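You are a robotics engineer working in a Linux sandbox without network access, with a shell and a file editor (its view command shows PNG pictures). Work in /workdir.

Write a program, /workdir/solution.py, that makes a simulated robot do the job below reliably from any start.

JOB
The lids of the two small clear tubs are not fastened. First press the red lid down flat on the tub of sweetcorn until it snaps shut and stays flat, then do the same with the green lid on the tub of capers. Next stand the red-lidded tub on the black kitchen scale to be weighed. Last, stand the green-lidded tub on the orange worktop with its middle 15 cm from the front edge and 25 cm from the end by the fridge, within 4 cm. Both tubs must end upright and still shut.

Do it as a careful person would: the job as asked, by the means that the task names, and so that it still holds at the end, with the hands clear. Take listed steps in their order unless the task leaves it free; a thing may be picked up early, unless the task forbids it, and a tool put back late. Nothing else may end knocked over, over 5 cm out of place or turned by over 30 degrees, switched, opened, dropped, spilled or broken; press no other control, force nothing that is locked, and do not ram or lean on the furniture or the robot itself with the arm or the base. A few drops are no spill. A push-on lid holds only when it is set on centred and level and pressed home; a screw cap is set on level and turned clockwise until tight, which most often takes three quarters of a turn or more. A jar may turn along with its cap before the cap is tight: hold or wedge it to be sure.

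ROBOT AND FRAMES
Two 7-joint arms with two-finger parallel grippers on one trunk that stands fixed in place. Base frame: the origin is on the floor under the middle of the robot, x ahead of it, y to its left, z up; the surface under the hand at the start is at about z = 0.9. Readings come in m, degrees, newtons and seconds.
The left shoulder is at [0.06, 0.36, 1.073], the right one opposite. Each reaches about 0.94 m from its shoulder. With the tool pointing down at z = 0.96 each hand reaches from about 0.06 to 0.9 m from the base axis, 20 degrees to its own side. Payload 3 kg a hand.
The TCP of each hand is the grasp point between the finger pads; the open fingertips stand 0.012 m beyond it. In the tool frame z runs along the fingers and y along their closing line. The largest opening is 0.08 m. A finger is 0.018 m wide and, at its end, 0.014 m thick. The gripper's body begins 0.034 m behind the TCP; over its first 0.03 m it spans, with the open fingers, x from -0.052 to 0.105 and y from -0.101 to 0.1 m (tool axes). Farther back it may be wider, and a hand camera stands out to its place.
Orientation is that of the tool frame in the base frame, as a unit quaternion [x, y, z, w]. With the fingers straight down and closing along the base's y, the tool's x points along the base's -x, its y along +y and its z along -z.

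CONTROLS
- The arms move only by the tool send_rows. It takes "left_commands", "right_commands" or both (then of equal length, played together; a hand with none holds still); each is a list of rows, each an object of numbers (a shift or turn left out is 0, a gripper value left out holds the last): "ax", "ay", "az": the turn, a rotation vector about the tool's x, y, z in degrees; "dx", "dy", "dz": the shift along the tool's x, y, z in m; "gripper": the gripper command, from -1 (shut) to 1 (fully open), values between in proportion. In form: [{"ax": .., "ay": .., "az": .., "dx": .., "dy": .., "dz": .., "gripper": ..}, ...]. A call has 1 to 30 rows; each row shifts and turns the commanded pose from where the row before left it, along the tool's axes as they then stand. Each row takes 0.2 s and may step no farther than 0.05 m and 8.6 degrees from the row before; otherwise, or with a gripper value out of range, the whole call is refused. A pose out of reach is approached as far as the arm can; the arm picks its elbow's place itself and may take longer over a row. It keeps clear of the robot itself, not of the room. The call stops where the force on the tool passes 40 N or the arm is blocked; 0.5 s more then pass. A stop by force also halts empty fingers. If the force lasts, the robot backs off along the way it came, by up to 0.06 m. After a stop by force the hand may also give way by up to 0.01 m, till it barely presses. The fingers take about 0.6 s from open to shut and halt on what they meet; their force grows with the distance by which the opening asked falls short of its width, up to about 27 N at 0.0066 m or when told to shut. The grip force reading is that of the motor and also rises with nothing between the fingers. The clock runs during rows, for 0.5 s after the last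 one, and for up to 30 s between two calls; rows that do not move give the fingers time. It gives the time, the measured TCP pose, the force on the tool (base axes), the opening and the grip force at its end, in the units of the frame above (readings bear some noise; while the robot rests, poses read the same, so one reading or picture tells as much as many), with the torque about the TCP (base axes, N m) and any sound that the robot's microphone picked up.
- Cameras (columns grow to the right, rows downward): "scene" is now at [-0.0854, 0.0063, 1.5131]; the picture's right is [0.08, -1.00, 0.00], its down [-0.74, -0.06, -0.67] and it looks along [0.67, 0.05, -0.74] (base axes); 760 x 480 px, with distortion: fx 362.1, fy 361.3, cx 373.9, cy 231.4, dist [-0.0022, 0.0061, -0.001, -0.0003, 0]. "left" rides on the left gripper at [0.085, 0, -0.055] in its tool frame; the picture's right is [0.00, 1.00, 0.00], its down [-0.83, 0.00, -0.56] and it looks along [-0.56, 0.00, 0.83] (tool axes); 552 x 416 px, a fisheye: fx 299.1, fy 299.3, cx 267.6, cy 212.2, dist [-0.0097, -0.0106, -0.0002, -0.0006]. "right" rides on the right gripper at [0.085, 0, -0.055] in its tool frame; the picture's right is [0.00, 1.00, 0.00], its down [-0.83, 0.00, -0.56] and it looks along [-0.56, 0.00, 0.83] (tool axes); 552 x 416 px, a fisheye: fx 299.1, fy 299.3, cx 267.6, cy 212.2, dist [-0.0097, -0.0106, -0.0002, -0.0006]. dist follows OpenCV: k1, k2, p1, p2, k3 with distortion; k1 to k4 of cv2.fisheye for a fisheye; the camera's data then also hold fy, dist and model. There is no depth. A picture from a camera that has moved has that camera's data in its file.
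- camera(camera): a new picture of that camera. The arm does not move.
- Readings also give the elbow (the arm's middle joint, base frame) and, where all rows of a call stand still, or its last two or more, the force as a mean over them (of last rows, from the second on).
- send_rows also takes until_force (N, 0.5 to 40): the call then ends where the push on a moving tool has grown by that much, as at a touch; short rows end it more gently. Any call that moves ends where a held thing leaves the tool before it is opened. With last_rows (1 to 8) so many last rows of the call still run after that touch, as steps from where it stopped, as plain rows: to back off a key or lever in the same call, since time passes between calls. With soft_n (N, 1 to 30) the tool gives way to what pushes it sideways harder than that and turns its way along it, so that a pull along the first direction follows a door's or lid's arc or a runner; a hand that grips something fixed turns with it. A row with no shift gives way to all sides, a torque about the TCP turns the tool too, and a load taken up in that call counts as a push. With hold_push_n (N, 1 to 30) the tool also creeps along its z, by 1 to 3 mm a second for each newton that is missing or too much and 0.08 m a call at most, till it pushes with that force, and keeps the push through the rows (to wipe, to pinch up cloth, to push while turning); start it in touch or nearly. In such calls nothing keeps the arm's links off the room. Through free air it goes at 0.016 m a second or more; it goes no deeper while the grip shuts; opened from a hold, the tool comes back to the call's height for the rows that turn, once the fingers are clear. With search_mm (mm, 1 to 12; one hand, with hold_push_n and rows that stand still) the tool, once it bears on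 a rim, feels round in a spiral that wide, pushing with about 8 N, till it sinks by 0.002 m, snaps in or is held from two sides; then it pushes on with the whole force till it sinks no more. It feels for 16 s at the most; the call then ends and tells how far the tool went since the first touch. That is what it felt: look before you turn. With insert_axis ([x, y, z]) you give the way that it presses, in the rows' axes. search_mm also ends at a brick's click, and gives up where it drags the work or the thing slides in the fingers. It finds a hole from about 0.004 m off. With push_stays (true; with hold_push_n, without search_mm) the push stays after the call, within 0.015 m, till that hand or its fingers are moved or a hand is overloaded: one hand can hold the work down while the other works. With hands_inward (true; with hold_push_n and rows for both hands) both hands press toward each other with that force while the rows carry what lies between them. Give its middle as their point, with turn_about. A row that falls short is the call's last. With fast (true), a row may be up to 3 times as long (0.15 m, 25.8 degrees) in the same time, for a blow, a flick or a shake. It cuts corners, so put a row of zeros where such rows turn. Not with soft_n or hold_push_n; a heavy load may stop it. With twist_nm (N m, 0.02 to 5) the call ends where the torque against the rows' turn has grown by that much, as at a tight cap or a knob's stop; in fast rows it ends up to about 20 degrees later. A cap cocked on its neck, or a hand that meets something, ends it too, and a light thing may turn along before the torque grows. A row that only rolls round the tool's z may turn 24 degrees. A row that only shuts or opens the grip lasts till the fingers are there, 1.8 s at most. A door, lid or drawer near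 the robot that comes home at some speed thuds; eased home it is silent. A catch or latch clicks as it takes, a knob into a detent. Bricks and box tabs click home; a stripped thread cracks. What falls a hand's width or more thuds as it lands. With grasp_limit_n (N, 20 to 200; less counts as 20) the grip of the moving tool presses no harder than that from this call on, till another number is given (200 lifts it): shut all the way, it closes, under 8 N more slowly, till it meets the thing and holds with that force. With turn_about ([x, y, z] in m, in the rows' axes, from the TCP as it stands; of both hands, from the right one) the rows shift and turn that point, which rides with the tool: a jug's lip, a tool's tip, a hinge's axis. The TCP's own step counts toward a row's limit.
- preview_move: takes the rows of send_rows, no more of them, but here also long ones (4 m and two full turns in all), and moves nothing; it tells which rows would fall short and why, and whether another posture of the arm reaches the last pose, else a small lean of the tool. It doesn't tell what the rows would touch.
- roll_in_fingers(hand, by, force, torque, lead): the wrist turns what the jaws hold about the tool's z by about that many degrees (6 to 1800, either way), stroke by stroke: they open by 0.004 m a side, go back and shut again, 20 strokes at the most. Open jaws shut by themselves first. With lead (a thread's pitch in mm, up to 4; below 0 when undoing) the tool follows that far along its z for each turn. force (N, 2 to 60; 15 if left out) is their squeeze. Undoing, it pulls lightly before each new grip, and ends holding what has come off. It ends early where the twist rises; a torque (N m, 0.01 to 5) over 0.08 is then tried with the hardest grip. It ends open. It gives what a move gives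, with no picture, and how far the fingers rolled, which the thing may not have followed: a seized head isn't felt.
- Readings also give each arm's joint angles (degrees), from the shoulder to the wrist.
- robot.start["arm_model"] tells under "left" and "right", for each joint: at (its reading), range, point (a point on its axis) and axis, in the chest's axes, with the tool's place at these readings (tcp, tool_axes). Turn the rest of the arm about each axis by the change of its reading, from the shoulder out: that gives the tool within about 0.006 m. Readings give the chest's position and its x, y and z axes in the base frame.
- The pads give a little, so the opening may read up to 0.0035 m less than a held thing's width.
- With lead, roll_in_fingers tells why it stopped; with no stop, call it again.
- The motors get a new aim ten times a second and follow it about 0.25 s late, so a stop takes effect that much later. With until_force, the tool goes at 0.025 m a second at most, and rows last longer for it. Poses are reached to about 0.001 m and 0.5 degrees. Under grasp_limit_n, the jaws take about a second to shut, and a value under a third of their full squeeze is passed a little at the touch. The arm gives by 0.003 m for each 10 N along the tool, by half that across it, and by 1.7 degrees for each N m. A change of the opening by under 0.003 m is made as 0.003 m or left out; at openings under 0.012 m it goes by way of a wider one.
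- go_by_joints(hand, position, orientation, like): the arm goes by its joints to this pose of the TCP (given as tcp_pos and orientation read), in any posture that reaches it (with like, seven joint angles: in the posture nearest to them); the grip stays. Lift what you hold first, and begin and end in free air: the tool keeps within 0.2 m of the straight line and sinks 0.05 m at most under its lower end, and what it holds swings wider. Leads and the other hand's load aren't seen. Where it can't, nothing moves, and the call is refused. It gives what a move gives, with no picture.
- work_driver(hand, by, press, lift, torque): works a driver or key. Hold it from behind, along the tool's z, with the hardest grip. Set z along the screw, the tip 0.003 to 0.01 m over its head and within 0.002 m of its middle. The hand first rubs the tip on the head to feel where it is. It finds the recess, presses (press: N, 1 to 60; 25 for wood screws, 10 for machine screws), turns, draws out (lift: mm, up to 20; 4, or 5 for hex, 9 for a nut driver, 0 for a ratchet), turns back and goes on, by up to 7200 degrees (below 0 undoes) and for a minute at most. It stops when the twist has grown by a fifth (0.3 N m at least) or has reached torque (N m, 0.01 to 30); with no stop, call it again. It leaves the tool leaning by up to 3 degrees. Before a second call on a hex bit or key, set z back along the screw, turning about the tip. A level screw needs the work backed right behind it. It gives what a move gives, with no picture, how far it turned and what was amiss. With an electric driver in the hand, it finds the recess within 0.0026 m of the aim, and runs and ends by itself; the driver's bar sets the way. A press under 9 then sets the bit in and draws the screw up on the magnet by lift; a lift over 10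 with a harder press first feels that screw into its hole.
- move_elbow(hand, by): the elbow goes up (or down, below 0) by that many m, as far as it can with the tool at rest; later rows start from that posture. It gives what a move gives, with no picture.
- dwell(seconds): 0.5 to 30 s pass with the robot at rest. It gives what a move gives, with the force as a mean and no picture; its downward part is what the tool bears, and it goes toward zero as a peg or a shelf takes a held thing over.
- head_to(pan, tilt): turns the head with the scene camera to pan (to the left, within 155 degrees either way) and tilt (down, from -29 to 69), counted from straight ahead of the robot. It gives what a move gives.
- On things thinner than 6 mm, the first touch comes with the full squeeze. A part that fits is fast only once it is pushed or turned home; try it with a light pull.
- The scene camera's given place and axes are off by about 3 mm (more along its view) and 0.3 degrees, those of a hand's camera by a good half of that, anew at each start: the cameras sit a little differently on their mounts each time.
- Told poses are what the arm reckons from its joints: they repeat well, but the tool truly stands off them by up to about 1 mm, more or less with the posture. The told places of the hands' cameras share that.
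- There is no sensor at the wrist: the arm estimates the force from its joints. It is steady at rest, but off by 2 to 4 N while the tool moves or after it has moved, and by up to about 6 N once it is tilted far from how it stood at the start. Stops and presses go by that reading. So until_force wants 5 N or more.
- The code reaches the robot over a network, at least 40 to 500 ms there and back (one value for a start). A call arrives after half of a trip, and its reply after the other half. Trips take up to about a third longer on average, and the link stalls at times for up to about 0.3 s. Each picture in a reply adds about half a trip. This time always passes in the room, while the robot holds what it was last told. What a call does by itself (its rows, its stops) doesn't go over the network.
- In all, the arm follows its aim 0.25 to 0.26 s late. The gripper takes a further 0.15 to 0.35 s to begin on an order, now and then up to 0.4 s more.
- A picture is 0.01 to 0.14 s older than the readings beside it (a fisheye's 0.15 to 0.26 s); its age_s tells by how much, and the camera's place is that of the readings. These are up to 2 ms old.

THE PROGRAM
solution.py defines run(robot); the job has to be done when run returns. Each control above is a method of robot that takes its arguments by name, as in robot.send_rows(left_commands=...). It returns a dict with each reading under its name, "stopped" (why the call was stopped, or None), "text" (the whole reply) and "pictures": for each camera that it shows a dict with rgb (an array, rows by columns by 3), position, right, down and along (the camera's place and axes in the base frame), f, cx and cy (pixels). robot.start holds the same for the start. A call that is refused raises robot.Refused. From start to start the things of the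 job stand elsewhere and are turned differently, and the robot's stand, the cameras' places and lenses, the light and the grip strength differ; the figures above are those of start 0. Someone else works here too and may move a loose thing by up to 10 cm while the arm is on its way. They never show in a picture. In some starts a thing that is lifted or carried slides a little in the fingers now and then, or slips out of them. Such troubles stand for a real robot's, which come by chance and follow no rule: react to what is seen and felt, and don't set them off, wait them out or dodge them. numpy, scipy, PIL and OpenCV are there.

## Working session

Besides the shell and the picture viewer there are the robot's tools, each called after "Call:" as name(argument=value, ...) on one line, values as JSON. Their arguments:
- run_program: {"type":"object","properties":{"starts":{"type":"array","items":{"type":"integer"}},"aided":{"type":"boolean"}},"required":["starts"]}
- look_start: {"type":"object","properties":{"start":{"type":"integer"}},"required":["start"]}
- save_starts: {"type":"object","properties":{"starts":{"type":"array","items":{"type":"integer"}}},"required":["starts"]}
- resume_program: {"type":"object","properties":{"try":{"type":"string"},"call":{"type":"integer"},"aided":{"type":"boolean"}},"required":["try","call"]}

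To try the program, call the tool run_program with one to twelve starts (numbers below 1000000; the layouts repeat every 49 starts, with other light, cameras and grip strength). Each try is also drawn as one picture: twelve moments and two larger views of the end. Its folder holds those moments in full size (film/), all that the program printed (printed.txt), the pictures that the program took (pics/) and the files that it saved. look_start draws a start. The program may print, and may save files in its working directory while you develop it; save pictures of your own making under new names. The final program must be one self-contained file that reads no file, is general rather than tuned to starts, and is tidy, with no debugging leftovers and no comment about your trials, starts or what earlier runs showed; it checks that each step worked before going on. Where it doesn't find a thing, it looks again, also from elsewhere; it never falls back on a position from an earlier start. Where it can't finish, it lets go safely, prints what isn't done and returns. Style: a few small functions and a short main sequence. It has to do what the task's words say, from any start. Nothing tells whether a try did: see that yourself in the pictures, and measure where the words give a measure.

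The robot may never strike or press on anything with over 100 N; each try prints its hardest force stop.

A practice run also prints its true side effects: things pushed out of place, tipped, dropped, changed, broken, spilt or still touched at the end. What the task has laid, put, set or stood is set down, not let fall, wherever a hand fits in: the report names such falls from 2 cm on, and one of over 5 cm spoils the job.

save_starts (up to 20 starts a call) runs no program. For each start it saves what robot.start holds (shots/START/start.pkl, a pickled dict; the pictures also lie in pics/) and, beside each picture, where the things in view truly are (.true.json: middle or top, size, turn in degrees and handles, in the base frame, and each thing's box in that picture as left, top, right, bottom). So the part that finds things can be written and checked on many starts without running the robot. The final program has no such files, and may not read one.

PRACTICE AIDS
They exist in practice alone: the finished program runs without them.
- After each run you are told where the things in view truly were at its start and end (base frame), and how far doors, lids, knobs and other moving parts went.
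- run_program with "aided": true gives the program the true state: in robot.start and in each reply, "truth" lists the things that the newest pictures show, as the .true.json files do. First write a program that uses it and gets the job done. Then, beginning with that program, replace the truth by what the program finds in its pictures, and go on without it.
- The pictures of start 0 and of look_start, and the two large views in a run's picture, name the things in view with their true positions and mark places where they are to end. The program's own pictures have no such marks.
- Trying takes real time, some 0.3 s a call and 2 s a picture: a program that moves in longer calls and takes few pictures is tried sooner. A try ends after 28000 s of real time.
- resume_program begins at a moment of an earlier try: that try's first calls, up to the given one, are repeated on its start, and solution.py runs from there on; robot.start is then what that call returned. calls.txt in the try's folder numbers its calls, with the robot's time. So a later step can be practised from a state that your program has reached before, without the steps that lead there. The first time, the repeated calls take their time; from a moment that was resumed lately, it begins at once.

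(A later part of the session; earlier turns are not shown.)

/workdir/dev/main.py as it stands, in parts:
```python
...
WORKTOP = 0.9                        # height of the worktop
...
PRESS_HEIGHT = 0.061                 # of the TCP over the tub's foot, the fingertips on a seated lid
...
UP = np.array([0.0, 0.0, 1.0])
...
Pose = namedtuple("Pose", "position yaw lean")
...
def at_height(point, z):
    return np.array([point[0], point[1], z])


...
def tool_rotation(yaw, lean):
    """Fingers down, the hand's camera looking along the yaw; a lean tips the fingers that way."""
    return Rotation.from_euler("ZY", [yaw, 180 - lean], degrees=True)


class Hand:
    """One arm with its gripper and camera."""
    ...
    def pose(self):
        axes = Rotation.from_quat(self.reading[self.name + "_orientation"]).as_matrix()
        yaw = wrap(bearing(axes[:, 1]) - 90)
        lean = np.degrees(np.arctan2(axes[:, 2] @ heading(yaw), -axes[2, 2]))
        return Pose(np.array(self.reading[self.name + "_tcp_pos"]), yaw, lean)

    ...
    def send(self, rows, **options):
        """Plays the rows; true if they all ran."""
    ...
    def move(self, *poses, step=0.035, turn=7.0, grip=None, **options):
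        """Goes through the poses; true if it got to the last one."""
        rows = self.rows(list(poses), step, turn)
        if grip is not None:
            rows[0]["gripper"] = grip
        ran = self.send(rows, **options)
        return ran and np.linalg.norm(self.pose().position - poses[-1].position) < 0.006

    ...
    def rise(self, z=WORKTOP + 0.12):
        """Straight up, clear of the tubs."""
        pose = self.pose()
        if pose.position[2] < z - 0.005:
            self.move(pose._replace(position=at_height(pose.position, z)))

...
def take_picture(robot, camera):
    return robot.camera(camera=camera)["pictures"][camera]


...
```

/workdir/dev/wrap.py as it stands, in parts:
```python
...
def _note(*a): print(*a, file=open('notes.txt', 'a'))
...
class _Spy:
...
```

```bash
cd /workdir && grep -h -B1 "heard: snap" runs/009_start1[3469]/notes.txt | sed -E 's/\| kit[^|]*//' | cut -c1-200 | head -12; cat > dev/exp_tip.py <<'E'

def run(robot):
    spy = _Spy(robot)
    hand = Hand(spy, "left")
    p = hand.pose()
    hand.move(Pose(np.array([0.55, 0.1, 1.25]), p.yaw, 0))
    hand.move(Pose(np.array([0.55, 0.1, 1.25]), 0, 0))
    for lean in (45, 90, 120):
        hand.move(Pose(np.array([0.55, 0.1, 1.25]), 0, lean))
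        hand.send([{}] * 4)
    take_picture(spy, "scene")
E
cat dev/main.py dev/wrap.py dev/exp_tip.py > solution.py
```

```text
    #17 29s l [513.8, 82.8, 961.3] F[-5, 3, 16] gap0  :: cap [534, -125, 922] y103 t0 | lid [518, 85, 944] y-169 t0 | lid [535, -118, 952] y104 t12 | swe [517, 85, 922] y-169 t0
    #18 32s l [513.6, 82.8, 960.1] F[-8, 4, 30] gap0 ['heard: snap'] :: cap [534, -125, 922] y103 t0 | lid [518, 85, 943] y-169 t0 | lid [535, -118, 952] y104 t12 | swe [518, 85, 922] y-169 t0
--
    #38 66s r [537.8, -130.7, 961.0] F[-2, 0, 16] gap0  :: cap [536, -132, 922] y104 t0 | lid [517, 85, 943] y-169 t0 | lid [537, -131, 944] y104 t0 | swe [517, 85, 922] y-169 t0
    #39 68s r [538.1, -130.6, 959.9] F[-6, -3, 30] gap0 ['heard: snap'] :: cap [537, -131, 922] y104 t0 | lid [517, 85, 943] y-169 t0 | lid [537, -131, 943] y104 t0 | swe [517, 85, 922] y-169 t0
--
    #16 24s l [496.2, 162.7, 961.4] F[-1, 1, 1] gap0 ['stopped in row 9 (left hand): touch'] :: cap [516, -42, 922] y-138 t0 | lid [502, 161, 945] y157 t0 | lid [509, -44, 952] y-137 t12 | swe [502, 1
    #17 26s l [496.0, 162.8, 960.1] F[-5, 3, 16] gap0 ['heard: snap'] :: cap [516, -42, 922] y-138 t0 | lid [502, 161, 943] y157 t0 | lid [509, -44, 952] y-137 t12 | swe [502, 161, 922] y157 t0
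--
    #37 54s r [518.5, -38.1, 961.2] F[-2, -3, 15] gap0  :: cap [520, -38, 922] y-137 t0 | lid [502, 162, 943] y157 t0 | lid [520, -38, 944] y-137 t0 | swe [502, 162, 922] y157 t0
    #38 56s r [518.2, -38.3, 960.0] F[-7, -6, 30] gap0 ['heard: snap'] :: cap [520, -38, 922] y-137 t0 | lid [502, 162, 943] y157 t0 | lid [520, -38, 943] y-137 t0 | swe [502, 162, 922] y157 t0
--
```

Call:
resume_program(try="009_start15", call=77, aided=true)

```text
start 15: the program ran to its end; ended at 126 s after 9 calls; force stops 0; side effects: capers tub tipped; capers tub is still touched; picture: runs/011_start15/film.png
truly, at the start (base frame, m): sweetcorn tub middle [0.571, 0.152, 0.922], turned 18.0 degrees; capers tub middle [0.58, -0.07, 0.922], turned -90.0 degrees; kitchen scale pan top [0.818, 0.09, 0.918], turned -90.0 degrees; left end of the worktop top [0.81, 0.27, 0.9], turned -90.0 degrees; lid middle [0.577, -0.077, 0.952], turned -89.0 degrees; lid middle [0.578, 0.151, 0.952], turned 19.0 degrees; kitchen scale tare button middle [0.714, 0.035, 0.919], slid to -0.0 (shut 0.0, open 0.002); gherkin piece middle [0.734, -0.237, 0.931], turned 54.0 degrees; gherkin piece middle [0.729, -0.259, 0.929], turned -108.0 degrees; gherkin piece middle [0.747, -0.238, 0.93], turned 23.0 degrees; gherkin piece middle [0.739, -0.25, 0.928], turned -69.0 degrees; teaspoon middle [0.74, -0.045, 0.907], turned -2.0 degrees; gherkin bowl middle [0.735, -0.257, 0.92], turned -90.0 degrees; gherkin piece middle [0.745, -0.269, 0.926], turned -119.0 degrees; gherkin piece middle [0.754, -0.269, 0.932], turned -114.0 degrees; slice of bread middle [0.759, 0.309, 0.913]
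truly, at the end (base frame, m): sweetcorn tub middle [0.821, 0.087, 0.94], turned -19.0 degrees; capers tub middle [0.55, 0.101, 1.253], turned 180.0 degrees; kitchen scale pan top [0.818, 0.09, 0.918], turned -90.0 degrees; left end of the worktop top [0.81, 0.27, 0.9], turned -90.0 degrees; lid middle [0.529, 0.1, 1.247], turned 179.0 degrees; kitchen scale tare button middle [0.714, 0.035, 0.919], slid to -0.0 (shut 0.0, open 0.002); olive middle [0.729, -0.441, 0.927], turned -82.0 degrees; lid middle [0.821, 0.087, 0.961], turned -19.0 degrees; anchovy fillet middle [0.715, -0.341, 0.912], turned -91.0 degrees; olive middle [0.739, -0.422, 0.926], turned -11.0 degrees; olive middle [0.742, -0.463, 0.931], turned 0.0 degrees; anchovy fillet middle [0.724, -0.324, 0.914], turned -90.0 degrees; olive bowl middle [0.74, -0.44, 0.92], turned -90.0 degrees; anchovy dish middle [0.729, -0.335, 0.911], turned -90.0 degrees; anchovy fillet middle [0.729, -0.341, 0.912], turned -93.0 degrees; olive middle [0.748, -0.438, 0.921], turned -96.0 degrees
truly, parts that move: kitchen scale tare button slides from 0 (shut) to 2 (open) mm: -0 at the start, -0 to -0 on the way, -0 at the end; top left unit drawer slides from 0 (shut) to 475 (open) mm: 0 at the start, 0 to 0 on the way, 0 at the end; second left unit drawer slides from 0 (shut) to 475 (open) mm: 0 at the start, 0 to 0 on the way, 0 at the end; dial turns from 0 (shut) to 355 (open) degrees: 0 at the start, 0 to 0 on the way, 0 at the end; toaster browning dial turns from 0 (shut) to 250 (open) degrees: 100 at the start, 100 to 100 on the way, 100 at the end
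```

```bash
cd /workdir && cat > dev/exp_tip.py <<'E'

def run(robot):
    spy = _Spy(robot)
    hand = Hand(spy, "left")
    p = hand.pose()
    hand.move(Pose(np.array([0.55, 0.2, 1.25]), p.yaw, 0))
    hand.move(Pose(np.array([0.55, 0.3, 1.3]), 0, 0))
    hand.move(Pose(np.array([0.6, 0.3, 1.4]), 0, 90))
    hand.move(Pose(np.array([0.5, 0.3, 1.55]), 0, 170))
    _note(hand.pose())
    hand.send([{"dz": 0.03}, {"dz": -0.03}] * 3 + [{}] * 4)
    spy.head_to(pan=25, tilt=0)
    out = spy.camera(camera="scene")
    _note([t for t in out["truth"] if t["name"] == "lid" or "tub" in t["name"]])
E
cat dev/main.py dev/wrap.py dev/exp_tip.py > solution.py
```

```text
(no output)
```

Call:
resume_program(try="009_start15", call=77, aided=true)

```text
start 15: the program ran to its end; ended at 126 s after 7 calls; force stops 0; side effects: capers tub tipped; capers tub is still touched; picture: runs/012_start15/film.png
truly, at the start (base frame, m): sweetcorn tub middle [0.571, 0.152, 0.922], turned 18.0 degrees; capers tub middle [0.58, -0.07, 0.922], turned -90.0 degrees; kitchen scale pan top [0.818, 0.09, 0.918], turned -90.0 degrees; left end of the worktop top [0.81, 0.27, 0.9], turned -90.0 degrees; lid middle [0.577, -0.077, 0.952], turned -89.0 degrees; lid middle [0.578, 0.151, 0.952], turned 19.0 degrees; kitchen scale tare button middle [0.714, 0.035, 0.919], slid to -0.0 (shut 0.0, open 0.002); gherkin piece middle [0.734, -0.237, 0.931], turned 54.0 degrees; gherkin piece middle [0.729, -0.259, 0.929], turned -108.0 degrees; gherkin piece middle [0.747, -0.238, 0.93], turned 23.0 degrees; gherkin piece middle [0.739, -0.25, 0.928], turned -69.0 degrees; teaspoon middle [0.74, -0.045, 0.907], turned -2.0 degrees; gherkin bowl middle [0.735, -0.257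, 0.92], turned -90.0 degrees; gherkin piece middle [0.745, -0.269, 0.926], turned -119.0 degrees; gherkin piece middle [0.754, -0.269, 0.932], turned -114.0 degrees; slice of bread middle [0.759, 0.309, 0.913]
truly, at the end (base frame, m): sweetcorn tub middle [0.821, 0.087, 0.94], turned -19.0 degrees; kitchen scale pan top [0.818, 0.09, 0.918], turned -90.0 degrees; left end of the worktop top [0.81, 0.27, 0.9], turned -90.0 degrees; lid middle [0.57, 0.299, 1.414], turned 176.0 degrees; olive middle [0.729, -0.441, 0.927], turned -82.0 degrees; anchovy fillet middle [0.715, -0.341, 0.912], turned -91.0 degrees; olive middle [0.739, -0.422, 0.926], turned -11.0 degrees; olive middle [0.742, -0.463, 0.931], turned 0.0 degrees; anchovy fillet middle [0.724, -0.324, 0.914], turned -90.0 degrees; olive bowl middle [0.74, -0.44, 0.92], turned -90.0 degrees; anchovy dish middle [0.729, -0.335, 0.911], turned -90.0 degrees; anchovy fillet middle [0.729, -0.341, 0.912], turned -93.0 degrees; olive middle [0.748, -0.438, 0.921], turned -96.0 degrees; anchovy fillet middle [0.733, -0.332, 0.913], turned -88.0 degrees; anchovy fillet middle [0.734, -0.344, 0.914], turned -90.0 degrees; anchovy fillet middle [0.736, -0.348, 0.909], turned -93.0 degrees
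truly, parts that move: kitchen scale tare button slides from 0 (shut) to 2 (open) mm: -0 at the start, -0 to -0 on the way, -0 at the end
```

```bash
cd /workdir && d=$(ls -d runs/* | tail -1); sed 's/::.*//' $d/notes.txt | cut -c1-600
```

```text
    #1 114s l [550.3, 199.3, 1250.1] F[0, -1, -2] gap61  
    #2 117s l [549.5, 299.9, 1300.1] F[0, -2, -2] gap61  
    #3 120s l [599.9, 300.0, 1400.3] F[-1, 3, 1] gap61  
    #4 121s l [591.2, 299.1, 1413.8] F[0, 3, -1] gap61 ['left hand out of reach, approached as far as the arm can: row 2 (row 2: joint 6 at its end (1 is at the shoulder); short by 0.014 m and 6.0 degrees)'] 
Pose(position=array([0.5912, 0.2991, 1.4138]), yaw=np.float64(0.15135074868504717), lean=np.float64(97.2938676496142))
    #5 124s l [591.2, 299.1, 1413.3] F[-2, 4, 0] gap61  
[{'name': 'sweetcorn tub', 'centre': [0.821, 0.087, 0.94], 'size': [0.107, 0.072, 0.045], 'yaw': -19.0, 'tilt': 0, 'foot_top_z': [0.918, 0.963]}, {'name': 'capers tub', 'centre': [0.592, 0.299, 1.417], 'size': [0.107, 0.072, 0.045], 'yaw': 177.0, 'tilt': 97, 'foot_top_z': [1.361, 1.473]}, {'name': 'lid', 'centre': [0.57, 0.299, 1.414], 'size': [0.115, 0.08, 0.017], 'yaw': 176.0, 'tilt': 97, 'foot_top_z': [1.356, 1.472]}]
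```

```bash
cd /workdir && cat > dev/exp_tip.py <<'E'

def run(robot):
    spy = _Spy(robot)
    hand = Hand(spy, "left")
    p = hand.pose()
    hand.move(Pose(np.array([0.55, 0.2, 1.25]), p.yaw, 0))
    hand.move(Pose(np.array([0.55, 0.3, 1.3]), 0, 0))
    for pos in ([0.55, 0.3, 1.45], [0.5, 0.36, 1.55], [0.6, 0.3, 1.3]):
        try:
            hand.reading = spy.go_by_joints(hand="left", position=pos, orientation=tool_rotation(0, 175).as_quat().tolist())
            break
        except robot.Refused as e:
            _note("refused", e)
    _note(hand.pose())
    hand.send([{"dz": 0.03}, {"dz": -0.03}] * 3 + [{}] * 4)
    spy.head_to(pan=25, tilt=10)
    out = spy.camera(camera="scene")
    _note([t for t in out["truth"] if t["name"] == "lid" or "tub" in t["name"]])
E
cat dev/main.py dev/wrap.py dev/exp_tip.py > solution.py
```

```text
(no output)
```

Call:
resume_program(try="009_start15", call=77, aided=true)

```text
start 15: the program ran to its end; ended at 122 s after 8 calls; force stops 0; side effects: capers tub is still touched; picture: runs/013_start15/film.png
truly, at the start (base frame, m): sweetcorn tub middle [0.571, 0.152, 0.922], turned 18.0 degrees; capers tub middle [0.58, -0.07, 0.922], turned -90.0 degrees; kitchen scale pan top [0.818, 0.09, 0.918], turned -90.0 degrees; left end of the worktop top [0.81, 0.27, 0.9], turned -90.0 degrees; lid middle [0.577, -0.077, 0.952], turned -89.0 degrees; lid middle [0.578, 0.151, 0.952], turned 19.0 degrees; kitchen scale tare button middle [0.714, 0.035, 0.919], slid to -0.0 (shut 0.0, open 0.002); gherkin piece middle [0.734, -0.237, 0.931], turned 54.0 degrees; gherkin piece middle [0.729, -0.259, 0.929], turned -108.0 degrees; gherkin piece middle [0.747, -0.238, 0.93], turned 23.0 degrees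; gherkin piece middle [0.739, -0.25, 0.928], turned -69.0 degrees; teaspoon middle [0.74, -0.045, 0.907], turned -2.0 degrees; gherkin bowl middle [0.735, -0.257, 0.92], turned -90.0 degrees; gherkin piece middle [0.745, -0.269, 0.926], turned -119.0 degrees; gherkin piece middle [0.754, -0.269, 0.932], turned -114.0 degrees; slice of bread middle [0.759, 0.309, 0.913]
truly, at the end (base frame, m): sweetcorn tub middle [0.821, 0.087, 0.94], turned -19.0 degrees; capers tub middle [0.554, 0.298, 1.299], turned 0.0 degrees; kitchen scale pan top [0.818, 0.09, 0.918], turned -90.0 degrees; left end of the worktop top [0.81, 0.27, 0.9], turned -90.0 degrees; lid middle [0.553, 0.298, 1.321], turned 0.0 degrees; olive middle [0.729, -0.441, 0.927], turned -82.0 degrees; anchovy fillet middle [0.715, -0.341, 0.912], turned -91.0 degrees; olive middle [0.739, -0.422, 0.926], turned -11.0 degrees; olive middle [0.742, -0.463, 0.931], turned 0.0 degrees; anchovy fillet middle [0.724, -0.324, 0.914], turned -90.0 degrees; olive bowl middle [0.74, -0.44, 0.92], turned -90.0 degrees; anchovy dish middle [0.729, -0.335, 0.911], turned -90.0 degrees; anchovy fillet middle [0.729, -0.341, 0.912], turned -93.0 degrees; olive middle [0.748, -0.438, 0.921], turned -96.0 degrees; anchovy fillet middle [0.733, -0.332, 0.913], turned -88.0 degrees; anchovy fillet middle [0.734, -0.344, 0.914], turned -90.0 degrees
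truly, parts that move: kitchen scale tare button slides from 0 (shut) to 2 (open) mm: -0 at the start, -0 to -0 on the way, -0 at the end
```

```bash
cd /workdir && d=$(ls -d runs/* | tail -1); sed 's/::.*//' $d/notes.txt | cut -c1-700
```

```text
    #1 114s l [550.3, 199.3, 1250.1] F[0, -1, -2] gap61  
    #2 117s l [549.5, 299.9, 1300.1] F[0, -2, -2] gap61  
refused it found no way there; nothing moved
refused it found no way there; nothing moved
refused it found no way there; nothing moved
Pose(position=array([0.5495, 0.2999, 1.3001]), yaw=np.float64(-0.34377398952887006), lean=np.float64(-0.00034377261443112957))
    #3 120s l [549.5, 299.4, 1300.2] F[-1, -1, -2] gap61  
[{'name': 'sweetcorn tub', 'centre': [0.821, 0.087, 0.94], 'size': [0.107, 0.072, 0.045], 'yaw': -19.0, 'tilt': 0, 'foot_top_z': [0.918, 0.963]}, {'name': 'capers tub', 'centre': [0.554, 0.298, 1.299], 'size': [0.107, 0.072, 0.045], 'yaw': 0.0, 'tilt': 0, 'foot_top_z': [1.276, 1.322]}, {'name': 'lid', 'centre': [0.553, 0.298, 1.321], 'size': [0.115, 0.08, 0.017], 'yaw': 0.0, 'tilt': 0, 'foot_top_z': [1.313, 1.33]}]
```

```bash
cd /workdir && cat > dev/exp_tip.py <<'E'

def run(robot):
    spy = _Spy(robot)
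    hand = Hand(spy, "left")
    p = hand.pose()
    hand.move(Pose(np.array([0.55, 0.2, 1.25]), p.yaw, 0))
    hand.move(Pose(np.array([0.55, 0.3, 1.3]), 0, 0))
    hand.move(Pose(np.array([0.7, 0.36, 1.3]), 0, 90))
    hand.move(Pose(np.array([0.7, 0.36, 1.5]), 0, 120))
    hand.move(Pose(np.array([0.55, 0.36, 1.75]), 0, 150))
    hand.move(Pose(np.array([0.4, 0.36, 1.85]), 0, 170))
    _note(hand.pose())
    hand.send([{"dz": 0.02}, {"dz": -0.02}] * 3 + [{}] * 4)
    spy.head_to(pan=30, tilt=-20)
    out = spy.camera(camera="left")
    _note([t for t in out["truth"] if t["name"] == "lid" or "tub" in t["name"]])
E
cat dev/main.py dev/wrap.py dev/exp_tip.py > solution.py
```

```text
(no output)
```

Call:
resume_program(try="009_start15", call=77, aided=true)

```text
start 15: the program ran to its end; ended at 130 s after 9 calls; force stops 0; side effects: capers tub tipped; capers tub is still touched; picture: runs/014_start15/film.png
truly, at the start (base frame, m): sweetcorn tub middle [0.571, 0.152, 0.922], turned 18.0 degrees; capers tub middle [0.58, -0.07, 0.922], turned -90.0 degrees; kitchen scale pan top [0.818, 0.09, 0.918], turned -90.0 degrees; left end of the worktop top [0.81, 0.27, 0.9], turned -90.0 degrees; lid middle [0.577, -0.077, 0.952], turned -89.0 degrees; lid middle [0.578, 0.151, 0.952], turned 19.0 degrees; kitchen scale tare button middle [0.714, 0.035, 0.919], slid to -0.0 (shut 0.0, open 0.002); gherkin piece middle [0.734, -0.237, 0.931], turned 54.0 degrees; gherkin piece middle [0.729, -0.259, 0.929], turned -108.0 degrees; gherkin piece middle [0.747, -0.238, 0.93], turned 23.0 degrees; gherkin piece middle [0.739, -0.25, 0.928], turned -69.0 degrees; teaspoon middle [0.74, -0.045, 0.907], turned -2.0 degrees; gherkin bowl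 middle [0.735, -0.257, 0.92], turned -90.0 degrees; gherkin piece middle [0.745, -0.269, 0.926], turned -119.0 degrees; gherkin piece middle [0.754, -0.269, 0.932], turned -114.0 degrees; slice of bread middle [0.759, 0.309, 0.913]
truly, at the end (base frame, m): sweetcorn tub middle [0.821, 0.087, 0.94], turned -19.0 degrees; capers tub middle [0.693, 0.359, 1.453], turned 179.0 degrees; kitchen scale pan top [0.818, 0.09, 0.918], turned -90.0 degrees; left end of the worktop top [0.81, 0.27, 0.9], turned -90.0 degrees; lid middle [0.673, 0.359, 1.444], turned 179.0 degrees; jar of beetroot middle [1.022, 0.352, 1.596], turned -128.0 degrees; can of tuna middle [1.02, 0.492, 1.549], turned -130.0 degrees; soy sauce bottle middle [1.004, 0.234, 1.621], turned -118.0 degrees; can of tuna middle [1.02, 0.492, 1.587], turned -129.0 degrees; olive middle [0.729, -0.441, 0.927], turned -82.0 degrees; lid middle [1.022, 0.352, 1.659], turned -128.0 degrees; anchovy fillet middle [0.715, -0.341, 0.912], turned -91.0 degrees; olive middle [0.739, -0.422, 0.926], turned -11.0 degrees; olive middle [0.742, -0.463, 0.931], turned 0.0 degrees; spice jar middle [1.003, 0.137, 1.58], turned -113.0 degrees; anchovy fillet middle [0.724, -0.324, 0.914], turned -90.0 degrees
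truly, parts that move: kitchen scale tare button slides from 0 (shut) to 2 (open) mm: -0 at the start, -0 to -0 on the way, -0 at the end
```

```bash
cd /workdir && d=$(ls -d runs/* | tail -1); sed 's/::.*//' $d/notes.txt | cut -c1-700
```

```text
    #1 114s l [550.3, 199.3, 1250.1] F[0, -1, -2] gap61  
    #2 117s l [549.5, 299.9, 1300.1] F[0, -2, -2] gap61  
    #3 122s l [701.1, 360.1, 1300.6] F[1, 2, -2] gap61  
    #4 124s l [699.2, 359.2, 1439.3] F[-1, 4, 0] gap61 ['left hand out of reach, approached as far as the arm can: row 5 (row 5: joint 5 at its end (1 is at the shoulder); short by 0.027 m and 4.0 degrees)'] 
    #5 124s l [696.9, 359.7, 1444.8] F[-1, 4, -1] gap61 ['left hand out of reach, approached as far as the arm can: row 1 (row 1: joint 5 at its end (1 is at the shoulder); short by 0.028 m and 3.0 degrees)'] 
    #6 125s l [693.1, 359.9, 1450.3] F[-1, 3, -1] gap61 ['left hand out of reach, approached as far as the arm can: row 1 (row 1: joint 5 at its end (1 is at the shoulder); short by 0.028 m and 3.0 degrees)'] 
Pose(position=array([0.6931, 0.3599, 1.4503]), yaw=np.float64(-0.15909722235988966), lean=np.float64(112.01587470281088))
    #7 128s l [693.0, 359.3, 1449.4] F[0, 2, -1] gap61  
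[{'name': 'sweetcorn tub', 'centre': [0.821, 0.087, 0.94], 'size': [0.107, 0.072, 0.045], 'yaw': -19.0, 'tilt': 0, 'foot_top_z': [0.918, 0.963]}, {'name': 'capers tub', 'centre': [0.693, 0.359, 1.453], 'size': [0.107, 0.072, 0.045], 'yaw': 179.0, 'tilt': 112, 'foot_top_z': [1.394, 1.511]}, {'name': 'lid', 'centre': [0.673, 0.359, 1.444], 'size': [0.115, 0.08, 0.017], 'yaw': 179.0, 'tilt': 112, 'foot_top_z': [1.388, 1.501]}, {'name': 'lid', 'centre': [1.022, 0.352, 1.659], 'size': [0.072, 0.071, 0.014], 'yaw': -128.0, 'tilt': 0, 'foot_top_z': [1.652, 1.666]}]
```

```bash
cd /workdir && cat > dev/exp_snap.py <<'E'

def run(robot):
    spy = _Spy(robot)
    hand = Hand(spy, "right")
    p = hand.pose()
    seat = at_height(p.position, WORKTOP + PRESS_HEIGHT)
    hand.move(Pose(seat + 0.013 * UP, p.yaw, 0), step=0.005, until_force=7)
    for f in (6, 16, 30):
        hand.send([{}] * 8, hold_push_n=f)
    hand.rise()
    hand.send([{}] * 8)
E
cat dev/main.py dev/wrap.py dev/exp_snap.py > solution.py
```

```text
(no output)
```

Call:
resume_program(try="009_start15", call=35, aided=true)

```text
start 15: the program ran to its end; ended at 58 s after 6 calls; force stops 0; side effects: none; picture: runs/015_start15/film.png
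truly, at the start (base frame, m): sweetcorn tub middle [0.571, 0.152, 0.922], turned 18.0 degrees; capers tub middle [0.58, -0.07, 0.922], turned -90.0 degrees; kitchen scale pan top [0.818, 0.09, 0.918], turned -90.0 degrees; left end of the worktop top [0.81, 0.27, 0.9], turned -90.0 degrees; lid middle [0.577, -0.077, 0.952], turned -89.0 degrees; lid middle [0.578, 0.151, 0.952], turned 19.0 degrees; kitchen scale tare button middle [0.714, 0.035, 0.919], slid to -0.0 (shut 0.0, open 0.002); gherkin piece middle [0.734, -0.237, 0.931], turned 54.0 degrees; gherkin piece middle [0.729, -0.259, 0.929], turned -108.0 degrees; gherkin piece middle [0.747, -0.238, 0.93], turned 23.0 degrees; gherkin piece middle [0.739, -0.25, 0.928], turned -69.0 degrees; teaspoon middle [0.74, -0.045, 0.907], turned -2.0 degrees; gherkin bowl middle [0.735, -0.257, 0.92], turned -90.0 degrees; gherkin piece middle [0.745, -0.269, 0.926], turned -119.0 degrees; gherkin piece middle [0.754, -0.269, 0.932], turned -114.0 degrees; slice of bread middle [0.759, 0.309, 0.913]
truly, at the end (base frame, m): sweetcorn tub middle [0.562, 0.149, 0.922], turned 19.0 degrees; capers tub middle [0.58, -0.064, 0.922], turned -89.0 degrees; kitchen scale pan top [0.818, 0.09, 0.918], turned -90.0 degrees; left end of the worktop top [0.81, 0.27, 0.9], turned -90.0 degrees; lid middle [0.58, -0.064, 0.943], turned -89.0 degrees; kitchen scale tare button middle [0.714, 0.035, 0.919], slid to -0.0 (shut 0.0, open 0.002); teaspoon middle [0.74, -0.045, 0.907], turned -2.0 degrees; lid middle [0.562, 0.149, 0.943], turned 19.0 degrees; gherkin piece middle [0.729, -0.259, 0.929], turned -108.0 degrees; gherkin bowl middle [0.735, -0.257, 0.92], turned -90.0 degrees; celery bowl middle [0.796, -0.207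, 0.923], turned -90.0 degrees; gherkin piece middle [0.745, -0.269, 0.926], turned -119.0 degrees; gherkin piece middle [0.754, -0.269, 0.932], turned -114.0 degrees; kitchen scale middle [0.8, 0.09, 0.909], turned -90.0 degrees; chilli sauce dish middle [0.792, -0.256, 0.957], turned -90.0 degrees; anchovy fillet middle [0.724, -0.324, 0.914], turned -90.0 degrees
truly, parts that move: kitchen scale tare button slides from 0 (shut) to 2 (open) mm: -0 at the start, -0 to -0 on the way, -0 at the end; top left unit drawer slides from 0 (shut) to 475 (open) mm: 0 at the start, 0 to 0 on the way, 0 at the end; toaster browning dial turns from 0 (shut) to 250 (open) degrees: 100 at the start, 100 to 100 on the way, 100 at the end; toaster cancel button slides from 0 (shut) to 2 (open) mm: -0 at the start, -0 to -0 on the way, -0 at the end; second left unit drawer slides from 0 (shut) to 475 (open) mm: 0 at the start, 0 to 0 on the way, 0 at the end
```

```bash
cd /workdir && d=$(ls -d runs/* | tail -1); sed -E 's/\| kit[^|]*//' $d/notes.txt | cut -c1-260
```

```text
    #1 48s r [580.2, -65.7, 974.3] F[-1, 2, 1] gap0  :: cap [580, -65, 922] y-89 t0 | lid [562, 149, 943] y19 t0 | lid [580, -64, 945] y-89 t0 | swe [562, 149, 922] y19 t0
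    #2 51s r [581.2, -66.0, 961.7] F[-2, 2, 6] gap0  :: cap [580, -64, 922] y-89 t0 | lid [562, 149, 943] y19 t0 | lid [580, -64, 944] y-89 t0 | swe [562, 149, 922] y19 t0
    #3 53s r [581.3, -66.2, 960.5] F[-7, -1, 17] gap0 ['heard: snap'] :: cap [580, -64, 922] y-89 t0 | lid [562, 149, 943] y19 t0 | lid [580, -64, 943] y-89 t0 | swe [562, 149, 922] y19 t0
    #4 55s r [581.4, -66.1, 960.3] F[-9, -3, 30] gap0  :: cap [580, -64, 922] y-89 t0 | lid [562, 149, 943] y19 t0 | lid [580, -64, 943] y-89 t0 | swe [562, 149, 922] y19 t0
    #5 56s r [581.8, -66.3, 1003.4] F[-1, 1, -1] gap0  :: cap [580, -64, 922] y-89 t0 | lid [562, 149, 943] y19 t0 | lid [580, -64, 943] y-89 t0 | swe [562, 149, 922] y19 t0
    #6 58s r [581.5, -66.2, 1003.7] F[-1, 1, -1] gap0  :: cap [580, -64, 922] y-89 t0 | lid [562, 149, 943] y19 t0 | lid [580, -64, 943] y-89 t0 | swe [562, 149, 922] y19 t0
```

```bash
cd /workdir && ls runs/009_start24/pics | grep png | tr '\n' ' '; python - <<'E'
import cv2,glob,numpy as np
ims=[]
for d in ('009_start24','009_start13'):
    f=sorted(glob.glob(f'runs/{d}/pics/*.png'))
    left=[x for x in f if 'left' in x][-3]; sc=[x for x in f if 'scene' in x][-1]
    a=cv2.imread(left); b=cv2.imread(sc)
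    a=cv2.copyMakeBorder(a,0,64,0,0,0)
    ims.append(np.hstack([a,b]))
cv2.imwrite('dev/m.png',np.vstack(ims))
E
grep -h "find_lid red" runs/009*/notes.txt | awk 'NR%6==0' | sed -E 's/::.*swe/ swe/'
```

```text
000_left.png 000_right.png 000_scene.png 006_scene.png 008_left.png 017_left.png 027_left.png 032_scene.png 034_right.png 043_right.png 053_right.png 058_scene.png 061_scene.png 063_left.png 081_left.png 086_scene.png 089_scene.png 091_left.png 109_left.png #52 84s find_lid red -> Lid[515, 82, 946] y10.7 t0.9 d58 m0.41  swe [517, 85, 922] y-169 t0
#49 67s find_lid red -> Lid[498, 161, 946] y161.6 t4.2 d-2 m0.95  swe [502, 162, 922] y157 t0
#21 28s find_lid red -> Lid[560, 149, 946] y19.0 t1.8 d28 m0.42  swe [562, 149, 922] y19 t0
#14 19s find_lid red -> Lid[573, 91, 950] y134.8 t1.8 d-29 m0.50  swe [576, 91, 922] y-45 t0
#7 12s find_lid red -> Lid[540, 46, 953] y0.8 t12.5 d142 m0.43  swe [547, 44, 922] y180 t0
#5 7s find_lid red -> Lid[578, 92, 946] y160.4 t20.6 d124 m1.53  swe [576, 92, 922] y161 t0
#65 110s find_lid red -> Lid[804, 38, 970] y157.0 t3.3 d-16 m0.94  swe [810, 35, 940] y157 t0
#51 89s find_lid red -> Lid[629, 105, 945] y91.1 t0.5 d-122 m0.32  swe [630, 105, 922] y-89 t0
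#49 75s find_lid red -> Lid[540, 111, 946] y104.8 t4.3 d-35 m1.26  swe [540, 114, 922] y-79 t0
#22 34s find_lid red -> Lid[595, 90, 945] y144.0 t1.4 d-101 m0.47  swe [596, 89, 922] y-36 t0
#14 24s find_lid red -> Lid[511, 104, 947] y83.1 t0.4 d-136 m0.39  swe [513, 102, 922] y-97 t0
#7 10s find_lid red -> Lid[508, 150, 957] y121.3 t12.1 d-94 m0.62  swe [509, 154, 922] y-59 t0
#5 7s find_lid red -> Lid[675, 90, 946] y169.9 t11.7 d-63 m2.39  swe [650, 91, 922] y-9 t0
#66 112s find_lid red -> Lid[853, 52, 969] y156.8 t3.0 d-26 m1.14  swe [865, 44, 940] y-23 t0
```

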